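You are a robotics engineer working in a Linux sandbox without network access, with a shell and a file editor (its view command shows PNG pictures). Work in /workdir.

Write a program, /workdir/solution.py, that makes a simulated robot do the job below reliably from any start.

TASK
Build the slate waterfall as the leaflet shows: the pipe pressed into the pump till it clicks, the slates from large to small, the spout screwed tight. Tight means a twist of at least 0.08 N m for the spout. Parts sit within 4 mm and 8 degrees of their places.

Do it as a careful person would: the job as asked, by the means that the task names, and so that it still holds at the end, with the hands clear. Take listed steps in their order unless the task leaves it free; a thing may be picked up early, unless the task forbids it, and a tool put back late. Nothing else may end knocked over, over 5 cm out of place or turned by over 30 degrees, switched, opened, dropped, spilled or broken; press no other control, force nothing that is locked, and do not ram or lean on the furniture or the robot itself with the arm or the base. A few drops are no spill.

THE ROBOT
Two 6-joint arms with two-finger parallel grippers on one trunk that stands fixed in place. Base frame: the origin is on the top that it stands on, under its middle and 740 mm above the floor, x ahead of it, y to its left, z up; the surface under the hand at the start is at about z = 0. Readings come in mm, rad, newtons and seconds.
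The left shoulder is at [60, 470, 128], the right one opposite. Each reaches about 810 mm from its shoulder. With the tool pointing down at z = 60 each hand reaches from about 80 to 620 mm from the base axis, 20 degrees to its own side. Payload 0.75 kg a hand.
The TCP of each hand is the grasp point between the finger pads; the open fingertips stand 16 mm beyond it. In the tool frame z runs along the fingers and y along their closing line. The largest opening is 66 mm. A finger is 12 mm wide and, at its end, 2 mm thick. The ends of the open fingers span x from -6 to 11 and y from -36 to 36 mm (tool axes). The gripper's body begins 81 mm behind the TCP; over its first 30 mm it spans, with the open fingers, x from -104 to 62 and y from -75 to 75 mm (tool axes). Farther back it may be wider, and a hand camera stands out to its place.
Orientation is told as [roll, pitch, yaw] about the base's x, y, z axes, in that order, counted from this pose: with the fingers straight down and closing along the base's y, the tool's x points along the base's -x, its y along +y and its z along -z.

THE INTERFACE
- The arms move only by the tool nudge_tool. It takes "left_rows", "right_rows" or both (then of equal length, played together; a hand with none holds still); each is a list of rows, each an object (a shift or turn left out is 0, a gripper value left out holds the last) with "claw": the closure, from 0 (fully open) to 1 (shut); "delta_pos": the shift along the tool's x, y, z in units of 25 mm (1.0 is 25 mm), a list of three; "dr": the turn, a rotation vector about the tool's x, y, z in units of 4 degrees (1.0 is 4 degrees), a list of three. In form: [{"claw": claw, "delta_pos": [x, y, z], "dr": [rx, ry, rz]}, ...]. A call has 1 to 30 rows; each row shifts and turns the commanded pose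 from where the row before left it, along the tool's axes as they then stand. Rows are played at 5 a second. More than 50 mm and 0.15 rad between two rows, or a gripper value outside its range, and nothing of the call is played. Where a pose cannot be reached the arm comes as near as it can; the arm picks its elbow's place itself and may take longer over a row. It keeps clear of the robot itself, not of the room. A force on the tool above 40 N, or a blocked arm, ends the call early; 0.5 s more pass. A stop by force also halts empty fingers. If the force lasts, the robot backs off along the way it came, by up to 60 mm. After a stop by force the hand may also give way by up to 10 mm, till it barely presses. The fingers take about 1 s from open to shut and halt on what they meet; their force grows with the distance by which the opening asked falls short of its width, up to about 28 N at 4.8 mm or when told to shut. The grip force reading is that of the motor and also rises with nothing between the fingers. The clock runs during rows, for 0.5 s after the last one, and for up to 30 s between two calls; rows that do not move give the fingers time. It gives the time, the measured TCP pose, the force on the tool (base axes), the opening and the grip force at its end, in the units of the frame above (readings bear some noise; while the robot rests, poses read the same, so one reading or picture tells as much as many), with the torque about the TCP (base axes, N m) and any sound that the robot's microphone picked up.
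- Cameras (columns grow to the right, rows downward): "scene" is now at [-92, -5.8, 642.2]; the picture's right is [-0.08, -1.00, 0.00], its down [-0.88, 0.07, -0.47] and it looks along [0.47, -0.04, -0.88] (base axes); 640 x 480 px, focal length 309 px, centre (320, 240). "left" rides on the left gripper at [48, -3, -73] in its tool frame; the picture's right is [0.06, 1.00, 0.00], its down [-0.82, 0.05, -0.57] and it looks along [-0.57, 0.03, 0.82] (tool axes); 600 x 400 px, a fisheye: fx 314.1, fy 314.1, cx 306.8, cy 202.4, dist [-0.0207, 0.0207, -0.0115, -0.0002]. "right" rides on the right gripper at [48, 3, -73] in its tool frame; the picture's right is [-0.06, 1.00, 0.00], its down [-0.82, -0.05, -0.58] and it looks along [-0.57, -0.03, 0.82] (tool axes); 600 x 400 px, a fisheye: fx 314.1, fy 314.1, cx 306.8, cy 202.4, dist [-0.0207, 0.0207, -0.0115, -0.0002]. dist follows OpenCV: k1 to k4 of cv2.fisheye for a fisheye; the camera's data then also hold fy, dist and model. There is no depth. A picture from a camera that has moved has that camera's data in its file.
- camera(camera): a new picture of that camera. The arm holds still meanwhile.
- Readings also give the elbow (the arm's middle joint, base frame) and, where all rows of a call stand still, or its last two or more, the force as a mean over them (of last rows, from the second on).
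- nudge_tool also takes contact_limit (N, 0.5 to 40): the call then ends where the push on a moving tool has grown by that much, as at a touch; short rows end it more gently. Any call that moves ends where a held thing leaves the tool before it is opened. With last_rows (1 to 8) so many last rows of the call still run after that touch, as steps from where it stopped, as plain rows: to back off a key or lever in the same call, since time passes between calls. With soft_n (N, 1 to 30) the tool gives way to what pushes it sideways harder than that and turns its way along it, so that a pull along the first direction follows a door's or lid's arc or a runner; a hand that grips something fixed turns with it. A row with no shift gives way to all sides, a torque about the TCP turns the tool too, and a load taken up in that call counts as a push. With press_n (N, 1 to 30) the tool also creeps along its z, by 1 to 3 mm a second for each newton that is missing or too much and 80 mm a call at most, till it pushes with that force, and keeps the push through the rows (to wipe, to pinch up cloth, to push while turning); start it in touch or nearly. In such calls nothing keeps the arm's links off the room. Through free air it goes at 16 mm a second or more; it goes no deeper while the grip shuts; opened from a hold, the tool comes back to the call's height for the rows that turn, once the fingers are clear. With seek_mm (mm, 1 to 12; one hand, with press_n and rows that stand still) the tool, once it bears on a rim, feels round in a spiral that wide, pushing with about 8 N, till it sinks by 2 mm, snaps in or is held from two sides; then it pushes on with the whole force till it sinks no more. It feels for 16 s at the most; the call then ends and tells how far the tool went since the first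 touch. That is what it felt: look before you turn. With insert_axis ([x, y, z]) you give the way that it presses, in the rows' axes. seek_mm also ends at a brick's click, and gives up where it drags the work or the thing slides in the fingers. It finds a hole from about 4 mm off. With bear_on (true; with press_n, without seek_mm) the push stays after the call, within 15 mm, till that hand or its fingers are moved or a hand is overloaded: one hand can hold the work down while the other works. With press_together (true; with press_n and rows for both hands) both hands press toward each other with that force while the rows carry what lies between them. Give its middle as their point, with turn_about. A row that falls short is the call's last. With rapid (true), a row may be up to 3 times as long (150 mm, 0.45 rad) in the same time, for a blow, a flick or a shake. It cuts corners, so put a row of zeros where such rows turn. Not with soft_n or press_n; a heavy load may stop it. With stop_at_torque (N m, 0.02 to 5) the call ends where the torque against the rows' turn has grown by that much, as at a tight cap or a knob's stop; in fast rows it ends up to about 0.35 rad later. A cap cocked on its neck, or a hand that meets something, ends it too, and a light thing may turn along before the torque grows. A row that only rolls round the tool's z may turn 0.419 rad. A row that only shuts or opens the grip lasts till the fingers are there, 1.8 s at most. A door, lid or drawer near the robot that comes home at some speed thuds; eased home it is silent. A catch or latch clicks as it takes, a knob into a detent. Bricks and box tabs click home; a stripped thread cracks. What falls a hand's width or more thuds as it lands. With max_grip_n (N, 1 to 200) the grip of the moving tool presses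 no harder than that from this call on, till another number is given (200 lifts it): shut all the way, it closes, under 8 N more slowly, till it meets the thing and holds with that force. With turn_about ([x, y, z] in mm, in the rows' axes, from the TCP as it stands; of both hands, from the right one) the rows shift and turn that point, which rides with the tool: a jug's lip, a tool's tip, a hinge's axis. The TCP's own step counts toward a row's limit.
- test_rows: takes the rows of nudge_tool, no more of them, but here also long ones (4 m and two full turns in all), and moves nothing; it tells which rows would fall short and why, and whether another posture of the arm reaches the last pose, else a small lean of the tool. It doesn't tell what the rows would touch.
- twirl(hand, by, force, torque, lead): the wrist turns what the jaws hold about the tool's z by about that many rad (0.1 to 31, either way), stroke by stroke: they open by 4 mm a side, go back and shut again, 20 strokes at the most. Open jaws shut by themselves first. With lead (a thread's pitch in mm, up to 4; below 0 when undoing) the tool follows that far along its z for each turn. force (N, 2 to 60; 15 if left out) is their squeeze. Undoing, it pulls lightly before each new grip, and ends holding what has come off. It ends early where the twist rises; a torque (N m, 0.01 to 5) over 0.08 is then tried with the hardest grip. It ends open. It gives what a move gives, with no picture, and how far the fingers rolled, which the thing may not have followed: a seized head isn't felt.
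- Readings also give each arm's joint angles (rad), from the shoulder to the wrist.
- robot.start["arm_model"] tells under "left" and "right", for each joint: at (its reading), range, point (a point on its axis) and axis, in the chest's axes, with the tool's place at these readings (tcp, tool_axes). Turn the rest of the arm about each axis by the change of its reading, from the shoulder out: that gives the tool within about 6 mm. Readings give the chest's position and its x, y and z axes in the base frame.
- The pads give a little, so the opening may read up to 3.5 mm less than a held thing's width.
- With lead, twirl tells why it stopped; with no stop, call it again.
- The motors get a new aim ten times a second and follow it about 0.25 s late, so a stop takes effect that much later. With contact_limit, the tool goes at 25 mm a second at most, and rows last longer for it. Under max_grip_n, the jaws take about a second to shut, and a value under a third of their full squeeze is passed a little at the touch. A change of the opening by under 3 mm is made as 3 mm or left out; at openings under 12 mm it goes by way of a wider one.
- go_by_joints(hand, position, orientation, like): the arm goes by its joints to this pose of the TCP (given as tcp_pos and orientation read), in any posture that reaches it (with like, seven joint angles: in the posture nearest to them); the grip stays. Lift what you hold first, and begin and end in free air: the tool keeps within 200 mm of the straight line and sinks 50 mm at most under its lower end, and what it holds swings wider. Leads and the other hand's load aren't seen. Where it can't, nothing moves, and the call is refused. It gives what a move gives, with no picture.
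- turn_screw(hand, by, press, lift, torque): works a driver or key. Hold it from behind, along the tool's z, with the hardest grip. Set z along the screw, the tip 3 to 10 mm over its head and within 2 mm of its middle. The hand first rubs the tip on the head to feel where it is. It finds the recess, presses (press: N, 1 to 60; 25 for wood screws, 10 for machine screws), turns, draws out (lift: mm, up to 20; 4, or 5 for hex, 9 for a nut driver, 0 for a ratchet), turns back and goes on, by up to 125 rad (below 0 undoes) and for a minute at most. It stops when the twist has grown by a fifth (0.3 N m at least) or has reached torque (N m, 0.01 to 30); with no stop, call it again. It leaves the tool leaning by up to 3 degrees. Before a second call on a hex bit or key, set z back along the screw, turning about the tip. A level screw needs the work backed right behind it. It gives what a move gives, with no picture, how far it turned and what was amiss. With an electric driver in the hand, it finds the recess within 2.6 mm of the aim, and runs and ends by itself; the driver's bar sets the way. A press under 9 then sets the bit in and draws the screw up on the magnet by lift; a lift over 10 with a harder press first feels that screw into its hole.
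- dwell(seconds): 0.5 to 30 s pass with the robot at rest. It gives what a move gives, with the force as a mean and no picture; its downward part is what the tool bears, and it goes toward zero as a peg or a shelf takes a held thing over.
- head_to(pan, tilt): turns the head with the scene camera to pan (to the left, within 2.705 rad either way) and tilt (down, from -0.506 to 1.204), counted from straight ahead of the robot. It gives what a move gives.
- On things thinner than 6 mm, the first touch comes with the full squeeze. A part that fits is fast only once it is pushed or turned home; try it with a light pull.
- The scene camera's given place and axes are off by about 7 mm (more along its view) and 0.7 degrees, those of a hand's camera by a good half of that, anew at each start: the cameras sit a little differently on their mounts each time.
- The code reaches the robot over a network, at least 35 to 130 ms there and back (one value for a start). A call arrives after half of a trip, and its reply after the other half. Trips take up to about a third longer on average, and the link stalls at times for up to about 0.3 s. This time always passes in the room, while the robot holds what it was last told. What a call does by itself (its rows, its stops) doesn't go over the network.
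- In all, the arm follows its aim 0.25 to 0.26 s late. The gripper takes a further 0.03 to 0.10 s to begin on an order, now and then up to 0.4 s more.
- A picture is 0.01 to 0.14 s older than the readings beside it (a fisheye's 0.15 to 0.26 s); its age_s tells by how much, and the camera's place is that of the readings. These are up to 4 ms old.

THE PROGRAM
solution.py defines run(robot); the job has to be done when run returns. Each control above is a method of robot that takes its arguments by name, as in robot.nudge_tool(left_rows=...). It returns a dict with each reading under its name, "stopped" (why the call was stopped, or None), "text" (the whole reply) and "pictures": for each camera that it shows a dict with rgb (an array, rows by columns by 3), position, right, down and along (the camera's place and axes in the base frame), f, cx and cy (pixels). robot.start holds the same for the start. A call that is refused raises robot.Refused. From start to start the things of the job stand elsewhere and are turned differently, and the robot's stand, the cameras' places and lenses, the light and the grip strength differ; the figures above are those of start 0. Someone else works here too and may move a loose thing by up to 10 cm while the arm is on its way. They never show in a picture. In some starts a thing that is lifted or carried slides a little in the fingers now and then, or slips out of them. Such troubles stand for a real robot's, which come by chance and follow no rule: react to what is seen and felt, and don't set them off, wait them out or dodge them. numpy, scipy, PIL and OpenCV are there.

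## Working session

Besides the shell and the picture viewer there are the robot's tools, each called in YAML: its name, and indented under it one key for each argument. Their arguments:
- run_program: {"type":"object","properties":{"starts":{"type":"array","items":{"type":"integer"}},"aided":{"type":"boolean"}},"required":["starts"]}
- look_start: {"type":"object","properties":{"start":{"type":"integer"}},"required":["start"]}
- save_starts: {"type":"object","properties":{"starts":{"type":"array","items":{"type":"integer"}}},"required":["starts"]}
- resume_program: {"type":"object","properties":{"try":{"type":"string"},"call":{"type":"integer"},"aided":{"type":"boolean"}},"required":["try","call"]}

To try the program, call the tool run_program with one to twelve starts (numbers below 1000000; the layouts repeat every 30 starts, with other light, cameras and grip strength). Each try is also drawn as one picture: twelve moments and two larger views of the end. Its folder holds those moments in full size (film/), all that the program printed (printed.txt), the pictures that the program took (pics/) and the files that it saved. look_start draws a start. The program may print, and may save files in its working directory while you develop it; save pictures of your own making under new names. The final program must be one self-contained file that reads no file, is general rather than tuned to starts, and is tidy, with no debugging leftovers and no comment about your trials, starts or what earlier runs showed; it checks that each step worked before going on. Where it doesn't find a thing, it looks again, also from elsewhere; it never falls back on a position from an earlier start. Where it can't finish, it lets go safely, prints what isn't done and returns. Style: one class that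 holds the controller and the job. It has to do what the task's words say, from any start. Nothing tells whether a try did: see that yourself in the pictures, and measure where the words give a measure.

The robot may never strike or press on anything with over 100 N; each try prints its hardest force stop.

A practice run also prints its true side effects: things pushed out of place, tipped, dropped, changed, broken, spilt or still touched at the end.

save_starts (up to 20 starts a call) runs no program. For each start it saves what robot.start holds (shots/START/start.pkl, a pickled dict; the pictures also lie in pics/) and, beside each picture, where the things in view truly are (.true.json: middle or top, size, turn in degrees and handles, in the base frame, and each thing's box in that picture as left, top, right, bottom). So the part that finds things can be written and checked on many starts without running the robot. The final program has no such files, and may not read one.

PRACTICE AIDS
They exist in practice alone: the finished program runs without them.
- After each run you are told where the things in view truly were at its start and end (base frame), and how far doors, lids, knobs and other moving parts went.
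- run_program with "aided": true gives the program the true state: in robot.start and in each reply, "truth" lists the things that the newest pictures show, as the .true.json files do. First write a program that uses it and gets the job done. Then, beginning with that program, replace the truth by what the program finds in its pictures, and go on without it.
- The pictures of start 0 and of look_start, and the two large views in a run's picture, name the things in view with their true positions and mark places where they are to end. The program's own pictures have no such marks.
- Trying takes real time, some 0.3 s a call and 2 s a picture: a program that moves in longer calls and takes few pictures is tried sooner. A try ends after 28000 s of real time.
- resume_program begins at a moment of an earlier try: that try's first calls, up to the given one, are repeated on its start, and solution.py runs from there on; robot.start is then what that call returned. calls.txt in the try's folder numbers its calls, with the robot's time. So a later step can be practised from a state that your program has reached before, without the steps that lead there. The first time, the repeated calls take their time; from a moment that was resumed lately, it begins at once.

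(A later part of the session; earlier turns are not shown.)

```bash
cd /workdir && for r in 60 62 64 65; do grep -E "confirm -> True .* slate|measure .*slate" runs/040_start$r/log.txt | sed -E 's/true .* \[/[/; s/moved.*rel//; s/confirm -> True//' | cut -c6-120 | awk '{printf "%s\n",$0}' | grep -E "small|middle"; echo; done; W=300 ./lg 040_start62 | sed -n '/=== spout/,$p' | grep -v "steps\|confirm" | head -40
```

```text
 right middle slate (385.7 -44.1 0.0 y47.0 t0.0) 1.85 #285 [386.0, -47.0, 5.0] y47
fit#315 measure middle slate sup 0.82 seen 0.88  (0.8 4.5 116.0 y118.4 t1.2)
 right small slate (30.7 -127.7 0.0 y62.0 t0.0) 1.91 #341 [31.0, -131.0, 5.0] y-117
fit#362 measure small slate sup 0.83 seen 0.88  (1.1 5.7 139.8 y19.3 t1.4)
 right smallest slate (276.6 -309.9 0.0 y159.7 t0.0) 1.84 #379 [276.0, -313.0, 5.0] y160
fit#400 measure smallest slate sup 0.82 seen 0.90  (1.5 7.0 162.9 y89.2 t6.8)

 right middle slate (50.9 -136.9 0.0 y85.2 t0.0) 1.90 #308 [45.0, -136.0, 5.0] y86
fit#320 measure middle slate sup 0.73 seen 0.83  (1.5 0.1 116.3 y-58.6 t0.1)
 right small slate (436.3 -350.2 0.0 y8.6 t0.0) 1.88 #376 [431.0, -348.0, 5.0] y8
fit#388 measure small slate sup 0.76 seen 0.81  (0.4 0.4 139.5 y17.9 t0.7)
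 right smallest slate (443.0 -159.0 0.0 y-7.1 t0.0) 1.80 #423 [437.0, -157.0, 5.0] y172
fit#435 measure smallest slate sup 0.76 seen 0.86  (0.5 1.3 163.3 y-91.1 t3.1)

 right middle slate (25.7 -154.7 0.0 y65.9 t0.0) 1.83 #266 [23.0, -155.0, 5.0] y67
fit#278 measure middle slate sup 0.74 seen 0.83  (0.5 4.7 115.2 y118.9 t1.2)
 right small slate (591.2 -347.5 0.0 y40.2 t0.0) 1.90 #336 [588.0, -348.0, 5.0] y40
fit#348 measure small slate sup 0.77 seen 0.81  (1.2 3.1 139.4 y21.8 t1.2)
 right smallest slate (423.5 -304.5 0.0 y40.9 t0.0) 1.93 #386 [421.0, -304.0, 5.0] y-140
fit#407 measure smallest slate sup 0.75 seen 0.85  (0.6 4.9 162.6 y87.8 t6.8)

 right middle slate (402.0 -192.8 0.0 y55.9 t0.0) 1.76 #328 [400.0, -194.0, 5.0] y-124
 left middle slate (151.7 0.5 -0.0 y91.9 t0.0) 1.76 #332 [148.0, 0.0, 5.0] y-91
fit#350 measure middle slate sup 0.80 seen 0.86  (-6.4 -3.1 114.8 y-60.3 t0.0)
fit#362 measure middle slate sup 0.48 seen 0.87  (-5.4 -2.9 118.7 y-54.5 t0.0)

2027 install ======== spout
2031 plan_relay -> right lean 18 w 25 cost 3.3 from (335.9 -137.9 0.0 y60.0 t0.0) to (125.0 0.0 0.0 y90.0 t0.0)
2031 pick spout right lean 18 w 25 cost 3.3 from (335.9 -137.9 0.0 y60.0 t0.0) to (125.0 0.0 0.0 y90.0 t0.0)
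2039 fit#437 grasp spout sup 0.87 seen 1.00 moved [-0.6 -0.3  2.1] [0. 0. 0.]
2052 check_hold -> #438 sup 0.90 moved [ 2.  -0.7 -1.8] [-0.2 -0.8 -0. ] at (334.4 -137.2 96.2 y60.2 t0.5) w24.0
2052 pick -> width 24.0
2052 put_down (125.0 0.0 0.0 y90.0 t0.0)
2058 check_hold -> #439 sup 0.90 moved [-0. -0. -0.] [ 0. -0.  0.] at (123.7 -0.5 99.6 y90.0 t0.2) w24.0
2064 lower -> CONTACT 20:-0.2,-0.7,-0.7|2 12:-0.2,-0.5,-0.7|2 6:-0.3,-0.4,-0.1|1 2:-0.3,-0.0,-1.2|1 -1:-0.1,0.6,0.6|3 -4:0.0,1.1,3.4|11
2098 TROUBLE in inspect the basin isn't where it was
2098 recover 
2142 TROUBLE in inspect the basin isn't where it was
2142 recover 
2160 TROUBLE in inspect the basin isn't where it was
2160 recover 
2180 pick spout right lean 0 w 25 cost 2.8 from (124.6 0.2 0.0 y60.0 t0.0) to (296.6 -2.5 173.0 y-67.6 t0.0)
2186 fit#453 grasp spout sup 0.90 seen 1.00 moved [ 0.2 -0.1 -0.2] [0. 0. 0.]
2199 check_hold -> #454 sup 0.89 moved [ 0.3 -0.6 -0.1] [-0.3 -0.8 -0. ] at (125.0 -1.1 98.4 y60.0 t0.6) w23.8
2199 pick -> width 23.8
2199 place right
2208 check_hold -> #455 sup 0.82 moved [ 0.  0. -0.] [ 0. -0.  0.] at (297.4 -2.3 208.5 y-67.8 t0.1) w23.8
2208 fit#456 check_guide pipe sup 0.66 seen 0.12 moved [0.1 0.3 0.1] [-0.  0. -0.]
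2213 lower -> 208:-0.3,0.2,-0.9|3 202:-0.3,0.0,-1.9|3 197:-0.7,-1.7,-0.5|-4 193:0.0,-0.3,1.0|3 190:0.8,-0.1,-2.5|4
2227 check_hold -> #457 sup 0.79 moved [ 0. -0.  0.] [0. 0. 0.] at (297.3 -3.7 176.5 y-67.6 t0.2) w23.8
2229 lower -> CONTACT 174:1.7,0.3,0.9|-2 171:0.9,0.2,3.9|5
2230 check_hold -> #458 sup 0.78 moved [0. 0. 0.] [0. 0. 0.] at (297.4 -3.2 175.0 y-67.5 t0.6) w23.8
2230 insert -> True rel (1.0 0.4 2.0 y0.0 t0.6)
2257 REPLY twirl the arm has no room for the strokes ['fingers rolled: 0.628', 'strokes: 3', 'stopped: the arm has no room for the strokes']
2279 TROUBLE in inspect the basin isn't where it was
2279 recover 
2295 survey -> leaflets [array([519.5,  18.7]), array([ 536.8, -889.9])] 
2420 TROUBLE in fetch no spout was found
2420 recover 
```

```bash
cd /workdir/dev; python3 ov.py 040_start62 171 171f 040_start64 197 197f 040_start65 173f 040_start64 410f; cd ..; for r in 60 62 64 65; do grep -E "pick cup|pick spout|confirm -> True .* cup" runs/040_start$r/log.txt | cut -c1-110; done
```

```text
 490 confirm -> True right cup (350.5 -505.5 0.0 y0.0 t0.0) 1.73 #141 true plant cup [349.0, -509.0, 33.0] y-8
 504 pick cup right lean 18 w 38 cost 3.3 from (350.5 -505.5 0.0 y0.0 t0.0) to (101.1 -38.7 23.0 y46.9 t0.0)
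 576 confirm -> True right cup (161.0 -339.1 0.0 y0.0 t0.0) 1.68 #164 true plant cup [161.0, -342.0, 33.0] y-1
 576 pick cup right lean 38 w 38 cost 3.6 from (161.0 -339.1 0.0 y-105.0 t0.0) to (254.5 59.2 23.0 y136.6 t0.0
1302 pick spout right lean 0 w 25 cost 1.6 from (337.2 -219.3 0.0 y45.0 t0.0) to (178.1 18.5 173.0 y76.7 t0.0)
 490 confirm -> True right cup (442.2 -258.6 0.0 y0.0 t0.0) 1.54 #178 true plant cup [436.0, -257.0, 33.0] y-1
 502 pick cup right lean 24 w 38 cost 4.3 from (442.2 -258.6 0.0 y30.0 t0.0) to (239.5 84.8 23.0 y49.6 t0.0)
2031 pick spout right lean 18 w 25 cost 3.3 from (335.9 -137.9 0.0 y60.0 t0.0) to (125.0 0.0 0.0 y90.0 t0.0)
2180 pick spout right lean 0 w 25 cost 2.8 from (124.6 0.2 0.0 y60.0 t0.0) to (296.6 -2.5 173.0 y-67.6 t0.0)
 490 confirm -> True right cup (537.5 -237.3 0.0 y0.0 t0.0) 1.56 #160 true plant cup [534.0, -237.0, 33.0] y-1
 502 pick cup right lean 24 w 38 cost 2.8 from (537.5 -237.3 0.0 y30.0 t0.0) to (252.4 -94.1 23.0 y45.4 t0.0)
 567 confirm -> True right cup (375.6 -186.7 0.0 y0.0 t0.0) 1.54 #193 true plant cup [372.0, -187.0, 33.0] y-1
 567 pick cup right lean 18 w 38 cost 5.3 from (375.6 -186.7 0.0 y45.0 t0.0) to (125.0 0.0 0.0 y90.0 t0.0)
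2159 pick spout right lean 0 w 25 cost 1.6 from (358.5 -247.2 0.0 y30.0 t0.0) to (330.8 -42.4 173.0 y60.5 t0.0
2186 pick spout right lean 0 w 25 cost 1.7 from (334.4 -208.9 0.0 y45.0 t0.0) to (330.8 -42.4 173.0 y60.5 t0.0
 501 confirm -> True right cup (445.0 -313.5 0.0 y0.0 t0.0) 1.58 #160 true plant cup [443.0, -316.0, 33.0] y4
 512 pick cup right lean 24 w 38 cost 3.4 from (445.0 -313.5 0.0 y0.0 t0.0) to (370.8 62.3 23.0 y49.9 t0.0)
 541 confirm -> True right cup (442.2 -317.0 0.0 y0.0 t0.0) 1.55 #171 true plant cup [442.0, -318.0, 33.0] y20
 541 pick cup right lean 24 w 38 cost 3.1 from (442.2 -317.0 0.0 y0.0 t0.0) to (370.2 62.1 23.0 y49.8 t0.0)
 574 confirm -> True right cup (199.5 -313.3 0.0 y0.0 t0.0) 1.59 #177 true plant cup [198.0, -313.0, 33.0] y14
 574 pick cup right lean 24 w 38 cost 3.1 from (199.5 -313.3 0.0 y30.0 t0.0) to (370.2 62.1 23.0 y49.8 t0.0)
```

View /workdir/view/a.png

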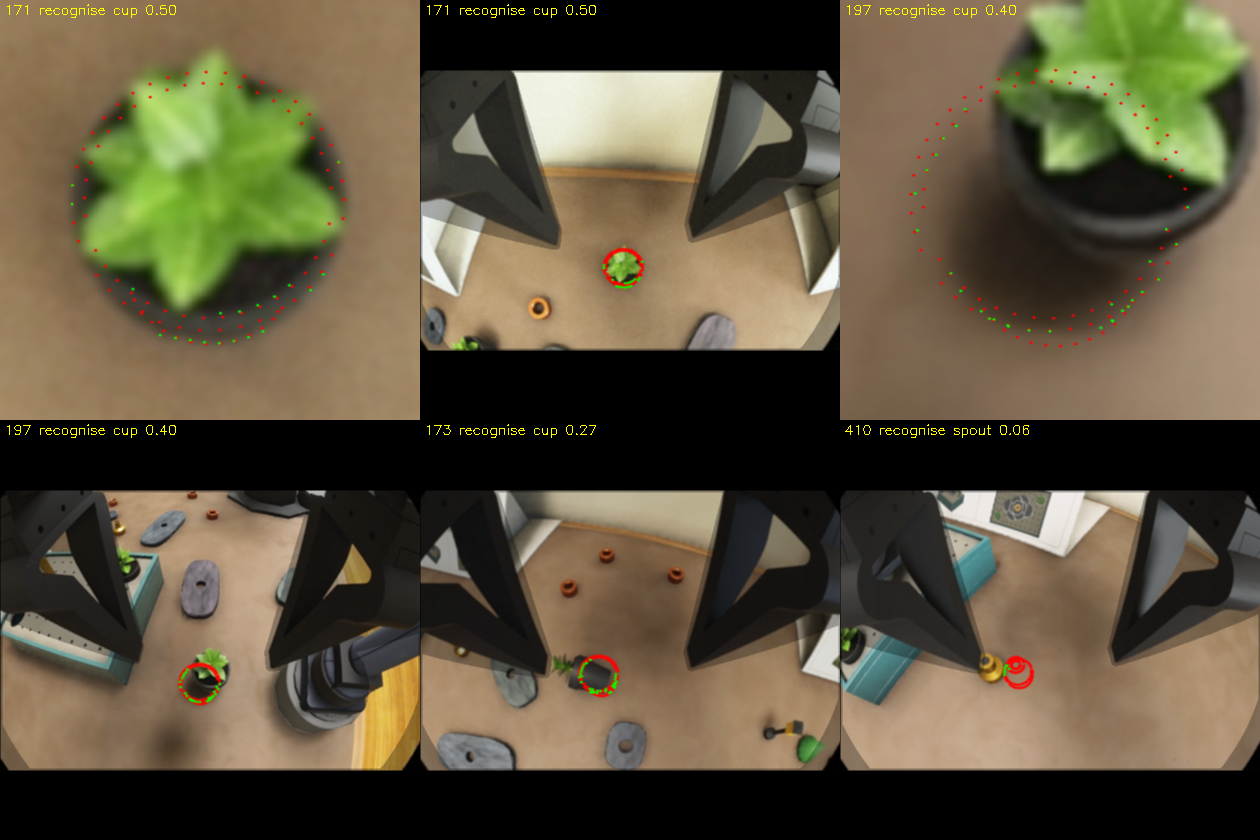

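```bash
cd /workdir; wc -l src/*.py dev/hook.py; cat src/a_math.py src/b_edges.py
```

```text
  235 src/a_math.py
  209 src/b_edges.py
  130 src/c_parts.py
  108 src/d_find.py
   59 src/e_adjust.py
   98 src/f_space.py
  843 src/g_job.py
  121 dev/hook.py
 1803 total
"""Builds the slate waterfall: pump, jacket, pipe, deck, cups, slates with spacers, spout."""
import math
from types import SimpleNamespace as Record

import cv2
import numpy as np
from scipy.spatial.transform import Rotation

# ---------------------------------------------------------------- poses and the arms' kinematics
# Lengths are in mm, angles in rad. A pose is a 4 x 4 matrix. Joint vectors leave out the
# dummy joint and count about the same axes on both arms.

HANDS = ("left", "right")
OTHER = {"left": "right", "right": "left"}
UP = np.array([0.0, 0.0, 1.0])
TOOL_DOWN = np.diag([-1.0, 1.0, -1.0])
SHOULDER = {"left": np.array([60.0, 470.0, 128.0]), "right": np.array([60.0, -470.0, 128.0])}
JOINT_SIGN = {"left": np.array([-1, 1, 1, -1, 1, -1]), "right": np.ones(6)}
JOINT_LOW = np.array([-3.054, -1.815, 0.30, -3.054, -1.832, -3.054])
JOINT_HIGH = np.array([3.054, 1.221, 3.106, 3.054, 2.199, 3.054])
JOINT_STIFFNESS = np.array([300.0, 300.0, 300.0, 80.0, 80.0, 80.0])
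UPPER_ARM = np.array([59.5, 0.0, 300.0])
FOREARM = 300.0
HAND_LENGTH = 199.8
FULL_OPENING = 66.0


def turn(axis, angle):
    """Rotation matrix about a base axis (0, 1, 2); an array of angles gives a stack of them."""
    angle = np.asarray(angle, float)
    out = np.zeros(angle.shape + (3, 3))
    i, j = (axis + 1) % 3, (axis + 2) % 3
    out[..., axis, axis] = 1
    out[..., i, i] = out[..., j, j] = np.cos(angle)
    out[..., j, i] = np.sin(angle)
    out[..., i, j] = -out[..., j, i]
    return out


def from_rotvec(vector):
    return Rotation.from_rotvec(vector).as_matrix()


def to_rotvec(matrix):
    return Rotation.from_matrix(matrix).as_rotvec()


def wrap(angle, period=2 * math.pi):
    return (angle + period / 2) % period - period / 2


def norm(vectors):
    return np.linalg.norm(vectors, axis=-1)


def make_pose(position=(0, 0, 0), rotation=np.eye(3)):
    pose = np.eye(4)
    pose[:3, :3], pose[:3, 3] = rotation, position
    return pose


def upright(x, y, z=0.0, yaw=0.0):
    return make_pose((x, y, z), turn(2, yaw))


def inverse(pose):
    return make_pose(-pose[:3, :3].T @ pose[:3, 3], pose[:3, :3].T)


def apply(pose, points):
    return np.asarray(points, float) @ pose[:3, :3].T + pose[:3, 3]


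def shifted(pose, step):
    return make_pose(pose[:3, 3] + step, pose[:3, :3])


def yaw_of(pose):
    return math.atan2(pose[1, 0], pose[0, 0])


def tilt_of(pose):
    return math.acos(min(1.0, abs(pose[2, 2])))


def tool_axes(heading, lean=0.0, roll=0.0):
    """Fingers down, the camera looking toward `heading`; `lean` swings the fingertips that way."""
    return turn(2, heading) @ turn(1, -lean) @ turn(0, roll) @ TOOL_DOWN


def facing(direction):
    """Axes whose z points along `direction`."""
    return turn(2, math.atan2(direction[1], direction[0])) @ turn(1, math.atan2(norm(direction[:2]), direction[2]))


def chain(hand, q):
    """Elbow, wrist, TCP and tool axes for joint angles q (one vector or a stack)."""
    q = np.asarray(q, float)
    upper = turn(2, q[..., 0]) @ turn(1, q[..., 1])
    fore = upper @ turn(1, q[..., 2])
    axes = fore @ turn(2, q[..., 3]) @ turn(1, q[..., 4]) @ turn(2, q[..., 5])
    elbow = SHOULDER[hand] + upper @ UPPER_ARM
    wrist = elbow + FOREARM * fore[..., 2]
    return elbow, wrist, wrist + HAND_LENGTH * axes[..., 2], axes


def forward(hand, q):
    return make_pose(*chain(hand, q)[2:])


def backward(hand, pose, flipped=False):
    """Joint angles with the elbow up that give this pose, or None beyond the reach."""
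    wrist = pose[:3, 3] - HAND_LENGTH * pose[:3, 2] - SHOULDER[hand]
    upper, span = norm(UPPER_ARM), norm(wrist)
    if not 40 < span < upper + FOREARM:
        return None
    slope = math.atan2(norm(wrist[:2]), wrist[2])
    shoulder = slope - math.acos((upper ** 2 + span ** 2 - FOREARM ** 2) / (2 * upper * span))
    shoulder -= math.atan2(UPPER_ARM[0], UPPER_ARM[2])
    fore = slope + math.acos((FOREARM ** 2 + span ** 2 - upper ** 2) / (2 * FOREARM * span))
    waist = math.atan2(wrist[1], wrist[0])
    rest = (turn(2, waist) @ turn(1, fore)).T @ pose[:3, :3]
    roll, bend = math.atan2(rest[1, 2], rest[0, 2]), math.acos(np.clip(rest[2, 2], -1, 1))
    spin = math.atan2(rest[2, 1], -rest[2, 0])
    if flipped:
        roll, bend, spin = wrap(roll + math.pi), -bend, wrap(spin + math.pi)
    return np.array([waist, shoulder, fore - shoulder, roll, bend, spin])


def lead(hand, q, way=0.0):
    """How far the commands have to lead the joints, against the arm's weight and against the friction
    of joints that are to move forward (`way` 1) or backward (-1)."""
    elbow, wrist = (((point - SHOULDER[hand]) * turn(2, q[..., 0])[..., 0]).sum(-1) for point in chain(hand, q)[:2])
    weight, friction = np.zeros_like(q), np.zeros_like(q) + (5.7, 0, 8, 2.5, 2.6, 4)
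    weight[..., 1], weight[..., 2], friction[..., 1] = (110 - wrist) / 19, (elbow - wrist) / 30, np.abs(wrist) / 39
    return (weight + friction * way) / 1000


def leverage(hand, q, point):
    """How far a point of the tool moves with each joint (3 x 6, mm/rad)."""
    tcp, axes = chain(hand, np.vstack([q, q + 1e-5 * np.eye(6)]))[2:]
    places = tcp + axes @ point
    return (places[1:] - places[0]).T / 1e-5


def thrust(hand, q, point):
    """How far the commands have to lead the joints for each newton with which a point of the tool pushes down."""
    return -leverage(hand, q, point)[2] / 1000 / JOINT_STIFFNESS


def way_of(change):
    return np.clip(change / 1.2e-3, -1, 1)


# An arm's calibration: joint offsets, the camera's shift and turn on its mount, the base's shift
# and tilt, and the sag of shoulder and elbow at full stretch. These are their expected sizes.
CALIBRATION_SPREAD = np.r_[np.radians([1.0, 0.6, 0.6, 2.5, 2.0, 2.5]), [3.5] * 3, np.radians([0.4] * 3),
                           [2.5, 2.5, 1.5], np.radians([0.12, 0.12]), np.radians([0.3, 0.3])]


def joint_errors(q, calibration):
    errors = np.zeros_like(q) + calibration[:6]
    fore = np.sin(q[..., 1] + q[..., 2])
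    errors[..., 1] += calibration[17] * (np.sin(q[..., 1] + 0.2) + fore) / 2
    errors[..., 2] += calibration[18] * fore
    return errors


def base_error(hand, calibration):
    tilt = turn(0, calibration[15]) @ turn(1, calibration[16])
    return make_pose(SHOULDER[hand] - tilt @ SHOULDER[hand] + calibration[12:15], tilt)


def true_tool(hand, q, calibration):
    """Where the TCP and the tool axes truly are when the motors read q."""
    base = base_error(hand, calibration)
    tcp, axes = chain(hand, q + joint_errors(q, calibration))[2:]
    return apply(base, tcp), base[:3, :3] @ axes


def true_mount(mount, calibration):
    return make_pose(mount[:3, 3] + calibration[6:9], from_rotvec(calibration[9:12]) @ mount[:3, :3])


# ---------------------------------------------------------------- cameras

def project(lens, points):
    """Pixels of points given in the camera's frame."""
    x, y, z = np.moveaxis(points, -1, 0)
    if lens.dist is None:
        scale = 1 / np.maximum(z, 1e-3)
    else:
        radius = np.hypot(x, y) + 1e-9
        angle = np.minimum(np.arctan2(radius, z), 1.45)
        scale = angle * np.polyval(np.r_[lens.dist[::-1], 1], angle ** 2) / radius
    return np.stack([lens.cx + lens.fx * scale * x, lens.cy + lens.fy * scale * y], -1)


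def pixels(view, points):
    return project(view.lens, (np.asarray(points, float) - view.pose[:3, 3]) @ view.pose[:3, :3])


def sample(image, uv):
    """Interpolated values of an image at pixels uv (any shape), zero outside of it."""
    flat = np.asarray(uv, np.float32).reshape(-1, 2)
    padded = np.zeros((-(-max(len(flat), 1) // 512) * 512, 2), np.float32)
    padded[:len(flat)] = flat
    values = cv2.remap(image, padded.reshape(-1, 512, 2), None, cv2.INTER_LINEAR)
    return values.reshape((-1,) + image.shape[2:])[:len(flat)].reshape(uv.shape[:-1] + image.shape[2:])


def blur(image, sigma):
    return cv2.GaussianBlur(image, (0, 0), sigma)


def tones(rgb):
    """Log brightness, redness and blueness."""
    red, green, blue = np.moveaxis(np.log(rgb.astype(np.float32) + 12), -1, 0)
    return np.stack([(red + green + blue) / 3, red - green, blue - green], -1)


def make_view(picture):
    lens = Record(fx=picture["f"], fy=picture.get("fy", picture["f"]), cx=picture["cx"], cy=picture["cy"],
                  dist=np.array(picture["dist"]) if picture.get("dist") is not None else None)
    axes = from_rotvec(to_rotvec(np.array([picture["right"], picture["down"], picture["along"]]).T))
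    rgb = blur(np.asarray(picture["rgb"], np.float32), 0.7)
    free = np.zeros(rgb.shape[:2], np.float32)
    free[3:-3, 3:-3] = 1
    if lens.dist is not None:
        rows, columns = np.indices(free.shape)
        free[np.hypot(columns - lens.cx, rows - lens.cy) > 1.02 * lens.fx] = 0
    return Record(lens=lens, pose=make_pose(picture["position"], axes), rgb=rgb, tones=tones(rgb), free=free,
                  hand=None, q=None, fields={})


# ---------------------------------------------------------------- fitting the edges of a part to pictures
# A shape has a table of edge samples: point, tangent, the normals of the two faces that meet there,
# and how rough the edge is. Round parts also list the pieces of their profile (radius and height
# at both ends), whose flanks depend on the viewpoint.

def circle(diameter, centre=(0, 0), count=48):
    angles = np.arange(count) * 2 * math.pi / count
    return centre + diameter / 2 * np.c_[np.cos(angles), np.sin(angles)]


def rectangle(length, width):
    return np.array([(1, -1), (1, 1), (-1, 1), (-1, -1)]) * (length / 2, width / 2)


def oval(length, width):
    unit = circle(2, count=64)
    return np.sign(unit) * np.abs(unit) ** (2 / 3) * (length / 2, width / 2)


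def loop(outline, z, face=1, rough=0.0):
    """Samples along an outline that runs anticlockwise round solid matter, or clockwise round a hole.
    It bounds a top (`face` 1) or an underside (-1)."""
    ring = np.vstack([outline, outline[:1]])
    along = np.r_[0, np.cumsum(norm(np.diff(ring, axis=0)))]
    count = int(4 * math.sqrt(along[-1]))
    at = (np.arange(count) + 0.5) / count * along[-1]

    def point(s):
        return np.c_[np.interp(s, along, ring[:, 0]), np.interp(s, along, ring[:, 1]), np.full(count, z)]

    tangents = point(at + 0.3) - point(at - 0.3)
    tangents /= norm(tangents)[:, None]
    return np.c_[point(at), tangents, np.cross(tangents, UP), np.tile(np.r_[face * UP, rough], (count, 1))]


def hole(outline, z):
    return loop(outline[::-1], z)


def box_edges(length, width, height):
    outline = rectangle(length, width)
    corners = [[x, y, z, 0, 0, 1, np.sign(x), 0, 0, 0, np.sign(y), 0, 0]
               for x, y in outline for z in np.linspace(0, height, 10)[2:-1]]
    return np.vstack([loop(outline, height), loop(outline, 0, -1, rough=1.0)[::2], corners])


def flanks(profile, eye):
    """Samples along the outline of a round part as it is seen from `eye` (in its own frame)."""
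    rows = []
    heading, distance = math.atan2(eye[1], eye[0]), norm(eye[:2]) + 1e-6
    for r0, z0, r1, z1 in profile:
        slope = (r1 - r0) / (z1 - z0)
        cosine = (r0 + slope * (eye[2] - z0)) / distance
        for side in (-1, 1) if abs(cosine) < 0.7 and distance * (z1 - z0) > 3 * abs(eye[2] - z0) else ():
            angle = heading + side * math.acos(cosine)
            outward = np.array([math.cos(angle), math.sin(angle), 0])
            tangent = (outward * slope + UP) / math.hypot(slope, 1)
            for z in np.linspace(z0, z1, int(2 * math.sqrt(z1 - z0)) + 2)[1:-1]:
                rows.append(np.r_[outward * (r0 + slope * (z - z0)) + z * UP, tangent, outward, 0, 0, 0, 0])
    return np.array(rows).reshape(-1, 13)


def visible_edges(view, shape, pose):
    """The samples that face the camera, with their pixels and outward normals in the picture."""
    eye = apply(inverse(pose), view.pose[:3, 3])
    table = np.vstack([shape.edges, flanks(shape.profile, eye), *(shape.details if norm(eye) < 330 else ())])
    sight = eye - table[:, :3]
    sight /= norm(sight)[:, None]
    toward = np.c_[(sight * table[:, 6:9]).sum(1), (sight * table[:, 9:12]).sum(1)]
    crease = (toward.min(1) > 0.05) & (table[:, 11] == 1)
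    shown = crease | (toward.max(1) > 0.05) & (toward.min(1) < 0) | ~table[:, 9:12].any(1)
    table, crease = table[shown], crease[shown]
    uv, ahead, outward = pixels(view, apply(pose, table[:, :3] + 0.2 * np.stack([0 * table[:, :3], table[:, 3:6],
                                                                               table[:, 6:9]])))
    normals = (ahead - uv)[:, ::-1] * (1, -1) / (norm(ahead - uv)[:, None] + 1e-9)
    normals *= np.where(((outward - uv) * normals).sum(1) < 0, -1, 1)[:, None]
    return Record(points=table[:, :3], uv=uv, normals=normals, crease=crease,
                  outer=(table[:, :2] * table[:, 6:8]).sum(1) > 0,
                  slack=np.hypot(1, table[:, 12] * view.lens.fx / norm(eye - table[:, :3])))


def edge_field(view, sigma):
    """Direction (as a doubled angle) and distinctness (0 to 1) of the colour edges at one scale."""
    if sigma not in view.fields:
        image = blur(view.tones * np.float32([1, 0.8, 0.8]), sigma)
        du, dv = (cv2.Sobel(image, cv2.CV_32F, *order) / 8 for order in ((1, 0), (0, 1)))
        uu, vv, uv = (du * du).sum(2), (dv * dv).sum(2), (du * dv).sum(2)
        view.fields[sigma] = np.dstack([uu - vv, 2 * uv]) / (uu + vv + (0.06 / (sigma + 0.7)) ** 2)[..., None]
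    return view.fields[sigma] * view.free[..., None]


def search(view, shape, pose, reach, turns=(0.0,), swing=False):
    """The pose, slid by up to `reach` in its own plane and turned by one of `turns`, whose edges match best.
    With `swing` it is swung about the camera instead, as when the camera's aim is in doubt."""
    middle = apply(pose, shape.middle * UP)
    eye = make_pose(view.pose[:3, 3], facing(middle - view.pose[:3, 3]))
    distance = norm(middle - eye[:3, 3])

    def moved(x, y, angle):
        if swing:
            return eye @ make_pose(rotation=from_rotvec([x / distance, y / distance, angle])) @ inverse(eye) @ pose
        return pose @ upright(x, y, 0, angle)

    pixel = distance / view.lens.fx
    for stride, sigma, span in ((2 * pixel, 1.3, reach), (0.7 * pixel, 0.4, 3 * pixel)):
        steps = np.arange(-math.ceil(span / stride), math.ceil(span / stride) + 1) * stride
        grid = np.stack(np.meshgrid(steps, steps), -1).reshape(-1, 2)
        grid = grid[norm(grid) <= span + stride / 2]
        field, best = edge_field(view, sigma), (-2.0, pose)
        for angle in turns:
            edges = visible_edges(view, shape, moved(0, 0, angle))
            slide = np.stack([pixels(view, apply(moved(*axis, angle), edges.points)) - edges.uv for axis in np.eye(2)])
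            doubled = np.c_[edges.normals[:, 0] ** 2 - edges.normals[:, 1] ** 2, 2 * edges.normals.prod(1)]
            scores = (sample(field, edges.uv + np.tensordot(grid, slide, 1)) * doubled).sum((1, 2)) / (len(doubled) + 1)
            if scores.max() > best[0]:
                best = (scores.max(), moved(*grid[scores.argmax()], angle))
        pose = best[1]
        turns = np.array([-0.5, -0.25, 0, 0.25, 0.5]) * (turns[1] - turns[0]) if len(turns) > 1 else (0.0,)
    return pose


def foliage(view):
    return (view.tones[..., 1] < -0.08) & (view.tones[..., 2] < -0.3)


def match_edges(view, shape, pose, reach, screens):
    """Looks up to `reach` pixels across each sample for an edge. Brightness has to drop across a crease,
    and the shape's tint, if it has one, across its outline. `screens` are boxes that may hide samples."""
    edges = visible_edges(view, shape, pose)
    widest = reach + edges.slack.max(initial=1) - 1
    offsets = np.arange(-math.ceil(widest) - 1.5, widest + 2, 0.5)
    lines = edges.uv[:, None] + offsets[:, None] * edges.normals[:, None]
    free = view.free * ~foliage(view) if shape.leafy else view.free
    seen = sample(free, lines[:, np.abs(offsets) <= 2.5]).min(1) > 0.99
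    seen &= ~screened(view.pose[:3, 3], apply(pose, edges.points), screens)
    along = edges.normals[:, None, ::-1] * (1, -1)
    colours = sum(sample(view.rgb, lines + side * along) for side in (-1, 0, 1)) / 3
    drop = (colours[:, :-2] - colours[:, 2:]) / (colours.mean((1, 2))[:, None, None] + 25)
    strength = np.where(edges.crease[:, None] & shape.matt, drop.mean(2), norm(drop) / 1.7)
    if shape.tint is not None:
        strength = np.where((edges.outer & ~edges.crease)[:, None], drop @ shape.tint, strength)
    strength = strength * (sample(free, lines[:, 1:-1]) > 0.99)
    before, middle, after, offsets = strength[:, :-2], strength[:, 1:-1], strength[:, 2:], offsets[2:-2]
    share = offsets / (reach + edges.slack[:, None] - 1)
    peaks = np.where((middle > before) & (middle >= after) & (np.abs(share) <= 1), np.maximum(middle, 0), 0)
    best = np.arange(len(peaks)), (np.sqrt(peaks) * np.exp(-0.7 * share ** 2)).argmax(1)
    offset = offsets[best[1]] + np.clip(0.25 * (after - before)[best] / ((2 * middle - before - after)[best] + 1e-9),
                                        -0.5, 0.5)
    return Record(view=view, points=edges.points[seen], uv=(edges.uv + offset[:, None] * edges.normals)[seen],
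                  normals=(edges.normals / edges.slack[:, None])[seen],
                  weight=np.clip((peaks[best] - 0.015) / 0.06, 0, 1)[seen], total=max(len(seen), 1))


def fit(views, shape, pose, spread, reaches=(3, 2, 2), screens=(), prior=None):
    """Moves a pose till the shape's edges lie on those in the views. `spread` tells how far it is expected
    to shift along, and to turn about, the shape's axes at its middle; zero fixes that freedom.
    The result's support is the share of the unhidden samples that found their edge."""
    prior = pose if prior is None else prior
    centre = upright(0, 0, shape.middle)
    free = np.flatnonzero(spread)
    spread = np.asarray(spread, float)[free]

    def moved(change):
        full = np.zeros(6)
        full[free] = change * spread
        return prior @ centre @ make_pose(full[:3], from_rotvec(full[3:])) @ inverse(centre)

    def misfit(change):
        there = moved(change)
        return np.concatenate([((pixels(m.view, apply(there, m.points)) - m.uv) * m.normals).sum(1) for m in matches])

    start = inverse(prior @ centre) @ pose @ centre
    change = np.r_[start[:3, 3], to_rotvec(start[:3, :3])][free] / spread
    for reach in reaches:
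        matches = [match_edges(view, shape, moved(change), reach, screens) for view in views]
        strength = np.concatenate([m.weight for m in matches])
        errors = misfit(change)
        slopes = np.stack([(misfit(change + 1e-3 * axis) - errors) * 1e3 for axis in np.eye(len(free))], 1)
        step = np.zeros(len(free))
        for width in np.linspace(reach, max(0.3 * reach, 0.8), 4):
            weights = strength / (1 + ((errors + slopes @ step) / width) ** 2) ** 2 / max(1.0, width) ** 2
            normal = slopes.T @ (slopes * weights[:, None]) + np.eye(len(free))
            step = -np.linalg.solve(normal, slopes.T @ (weights * errors) + change)
        change = change + step
    agree = np.minimum(strength * 2, 1) * (np.abs(misfit(change)) < 1.0)
    for match, part in zip(matches, np.split(agree, np.cumsum([len(m.weight) for m in matches])[:-1])):
        match.agree = part
    doubt = np.zeros(6)
    doubt[free] = np.sqrt(np.diag(np.linalg.inv(normal))) * spread
    return Record(pose=moved(change), support=agree.sum() / (len(agree) + 2), doubt=doubt, matches=matches,
                  seen=len(agree) / sum(m.total for m in matches))


def hide(view, corners, margin=3):
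    """Marks the convex body with these corners as hiding what lies behind it."""
    corners = np.asarray(corners, float)
    share = np.linspace(0, 1, 7)[:, None, None, None]
    points = apply(inverse(view.pose), (corners[:, None] * share + corners * (1 - share)).reshape(-1, 3))
    points = points[points[:, 2] > 0.15 * norm(points)]
    if len(points):
        outline = cv2.convexHull(np.int32(np.round(project(view.lens, points))))
        cv2.fillConvexPoly(view.free, outline, 0)
        cv2.polylines(view.free, [outline], True, 0, 2 * margin + 1)


def prism(outline, bottom, top):
    return np.vstack([np.c_[outline, np.full(len(outline), z)] for z in (bottom, top)])
```

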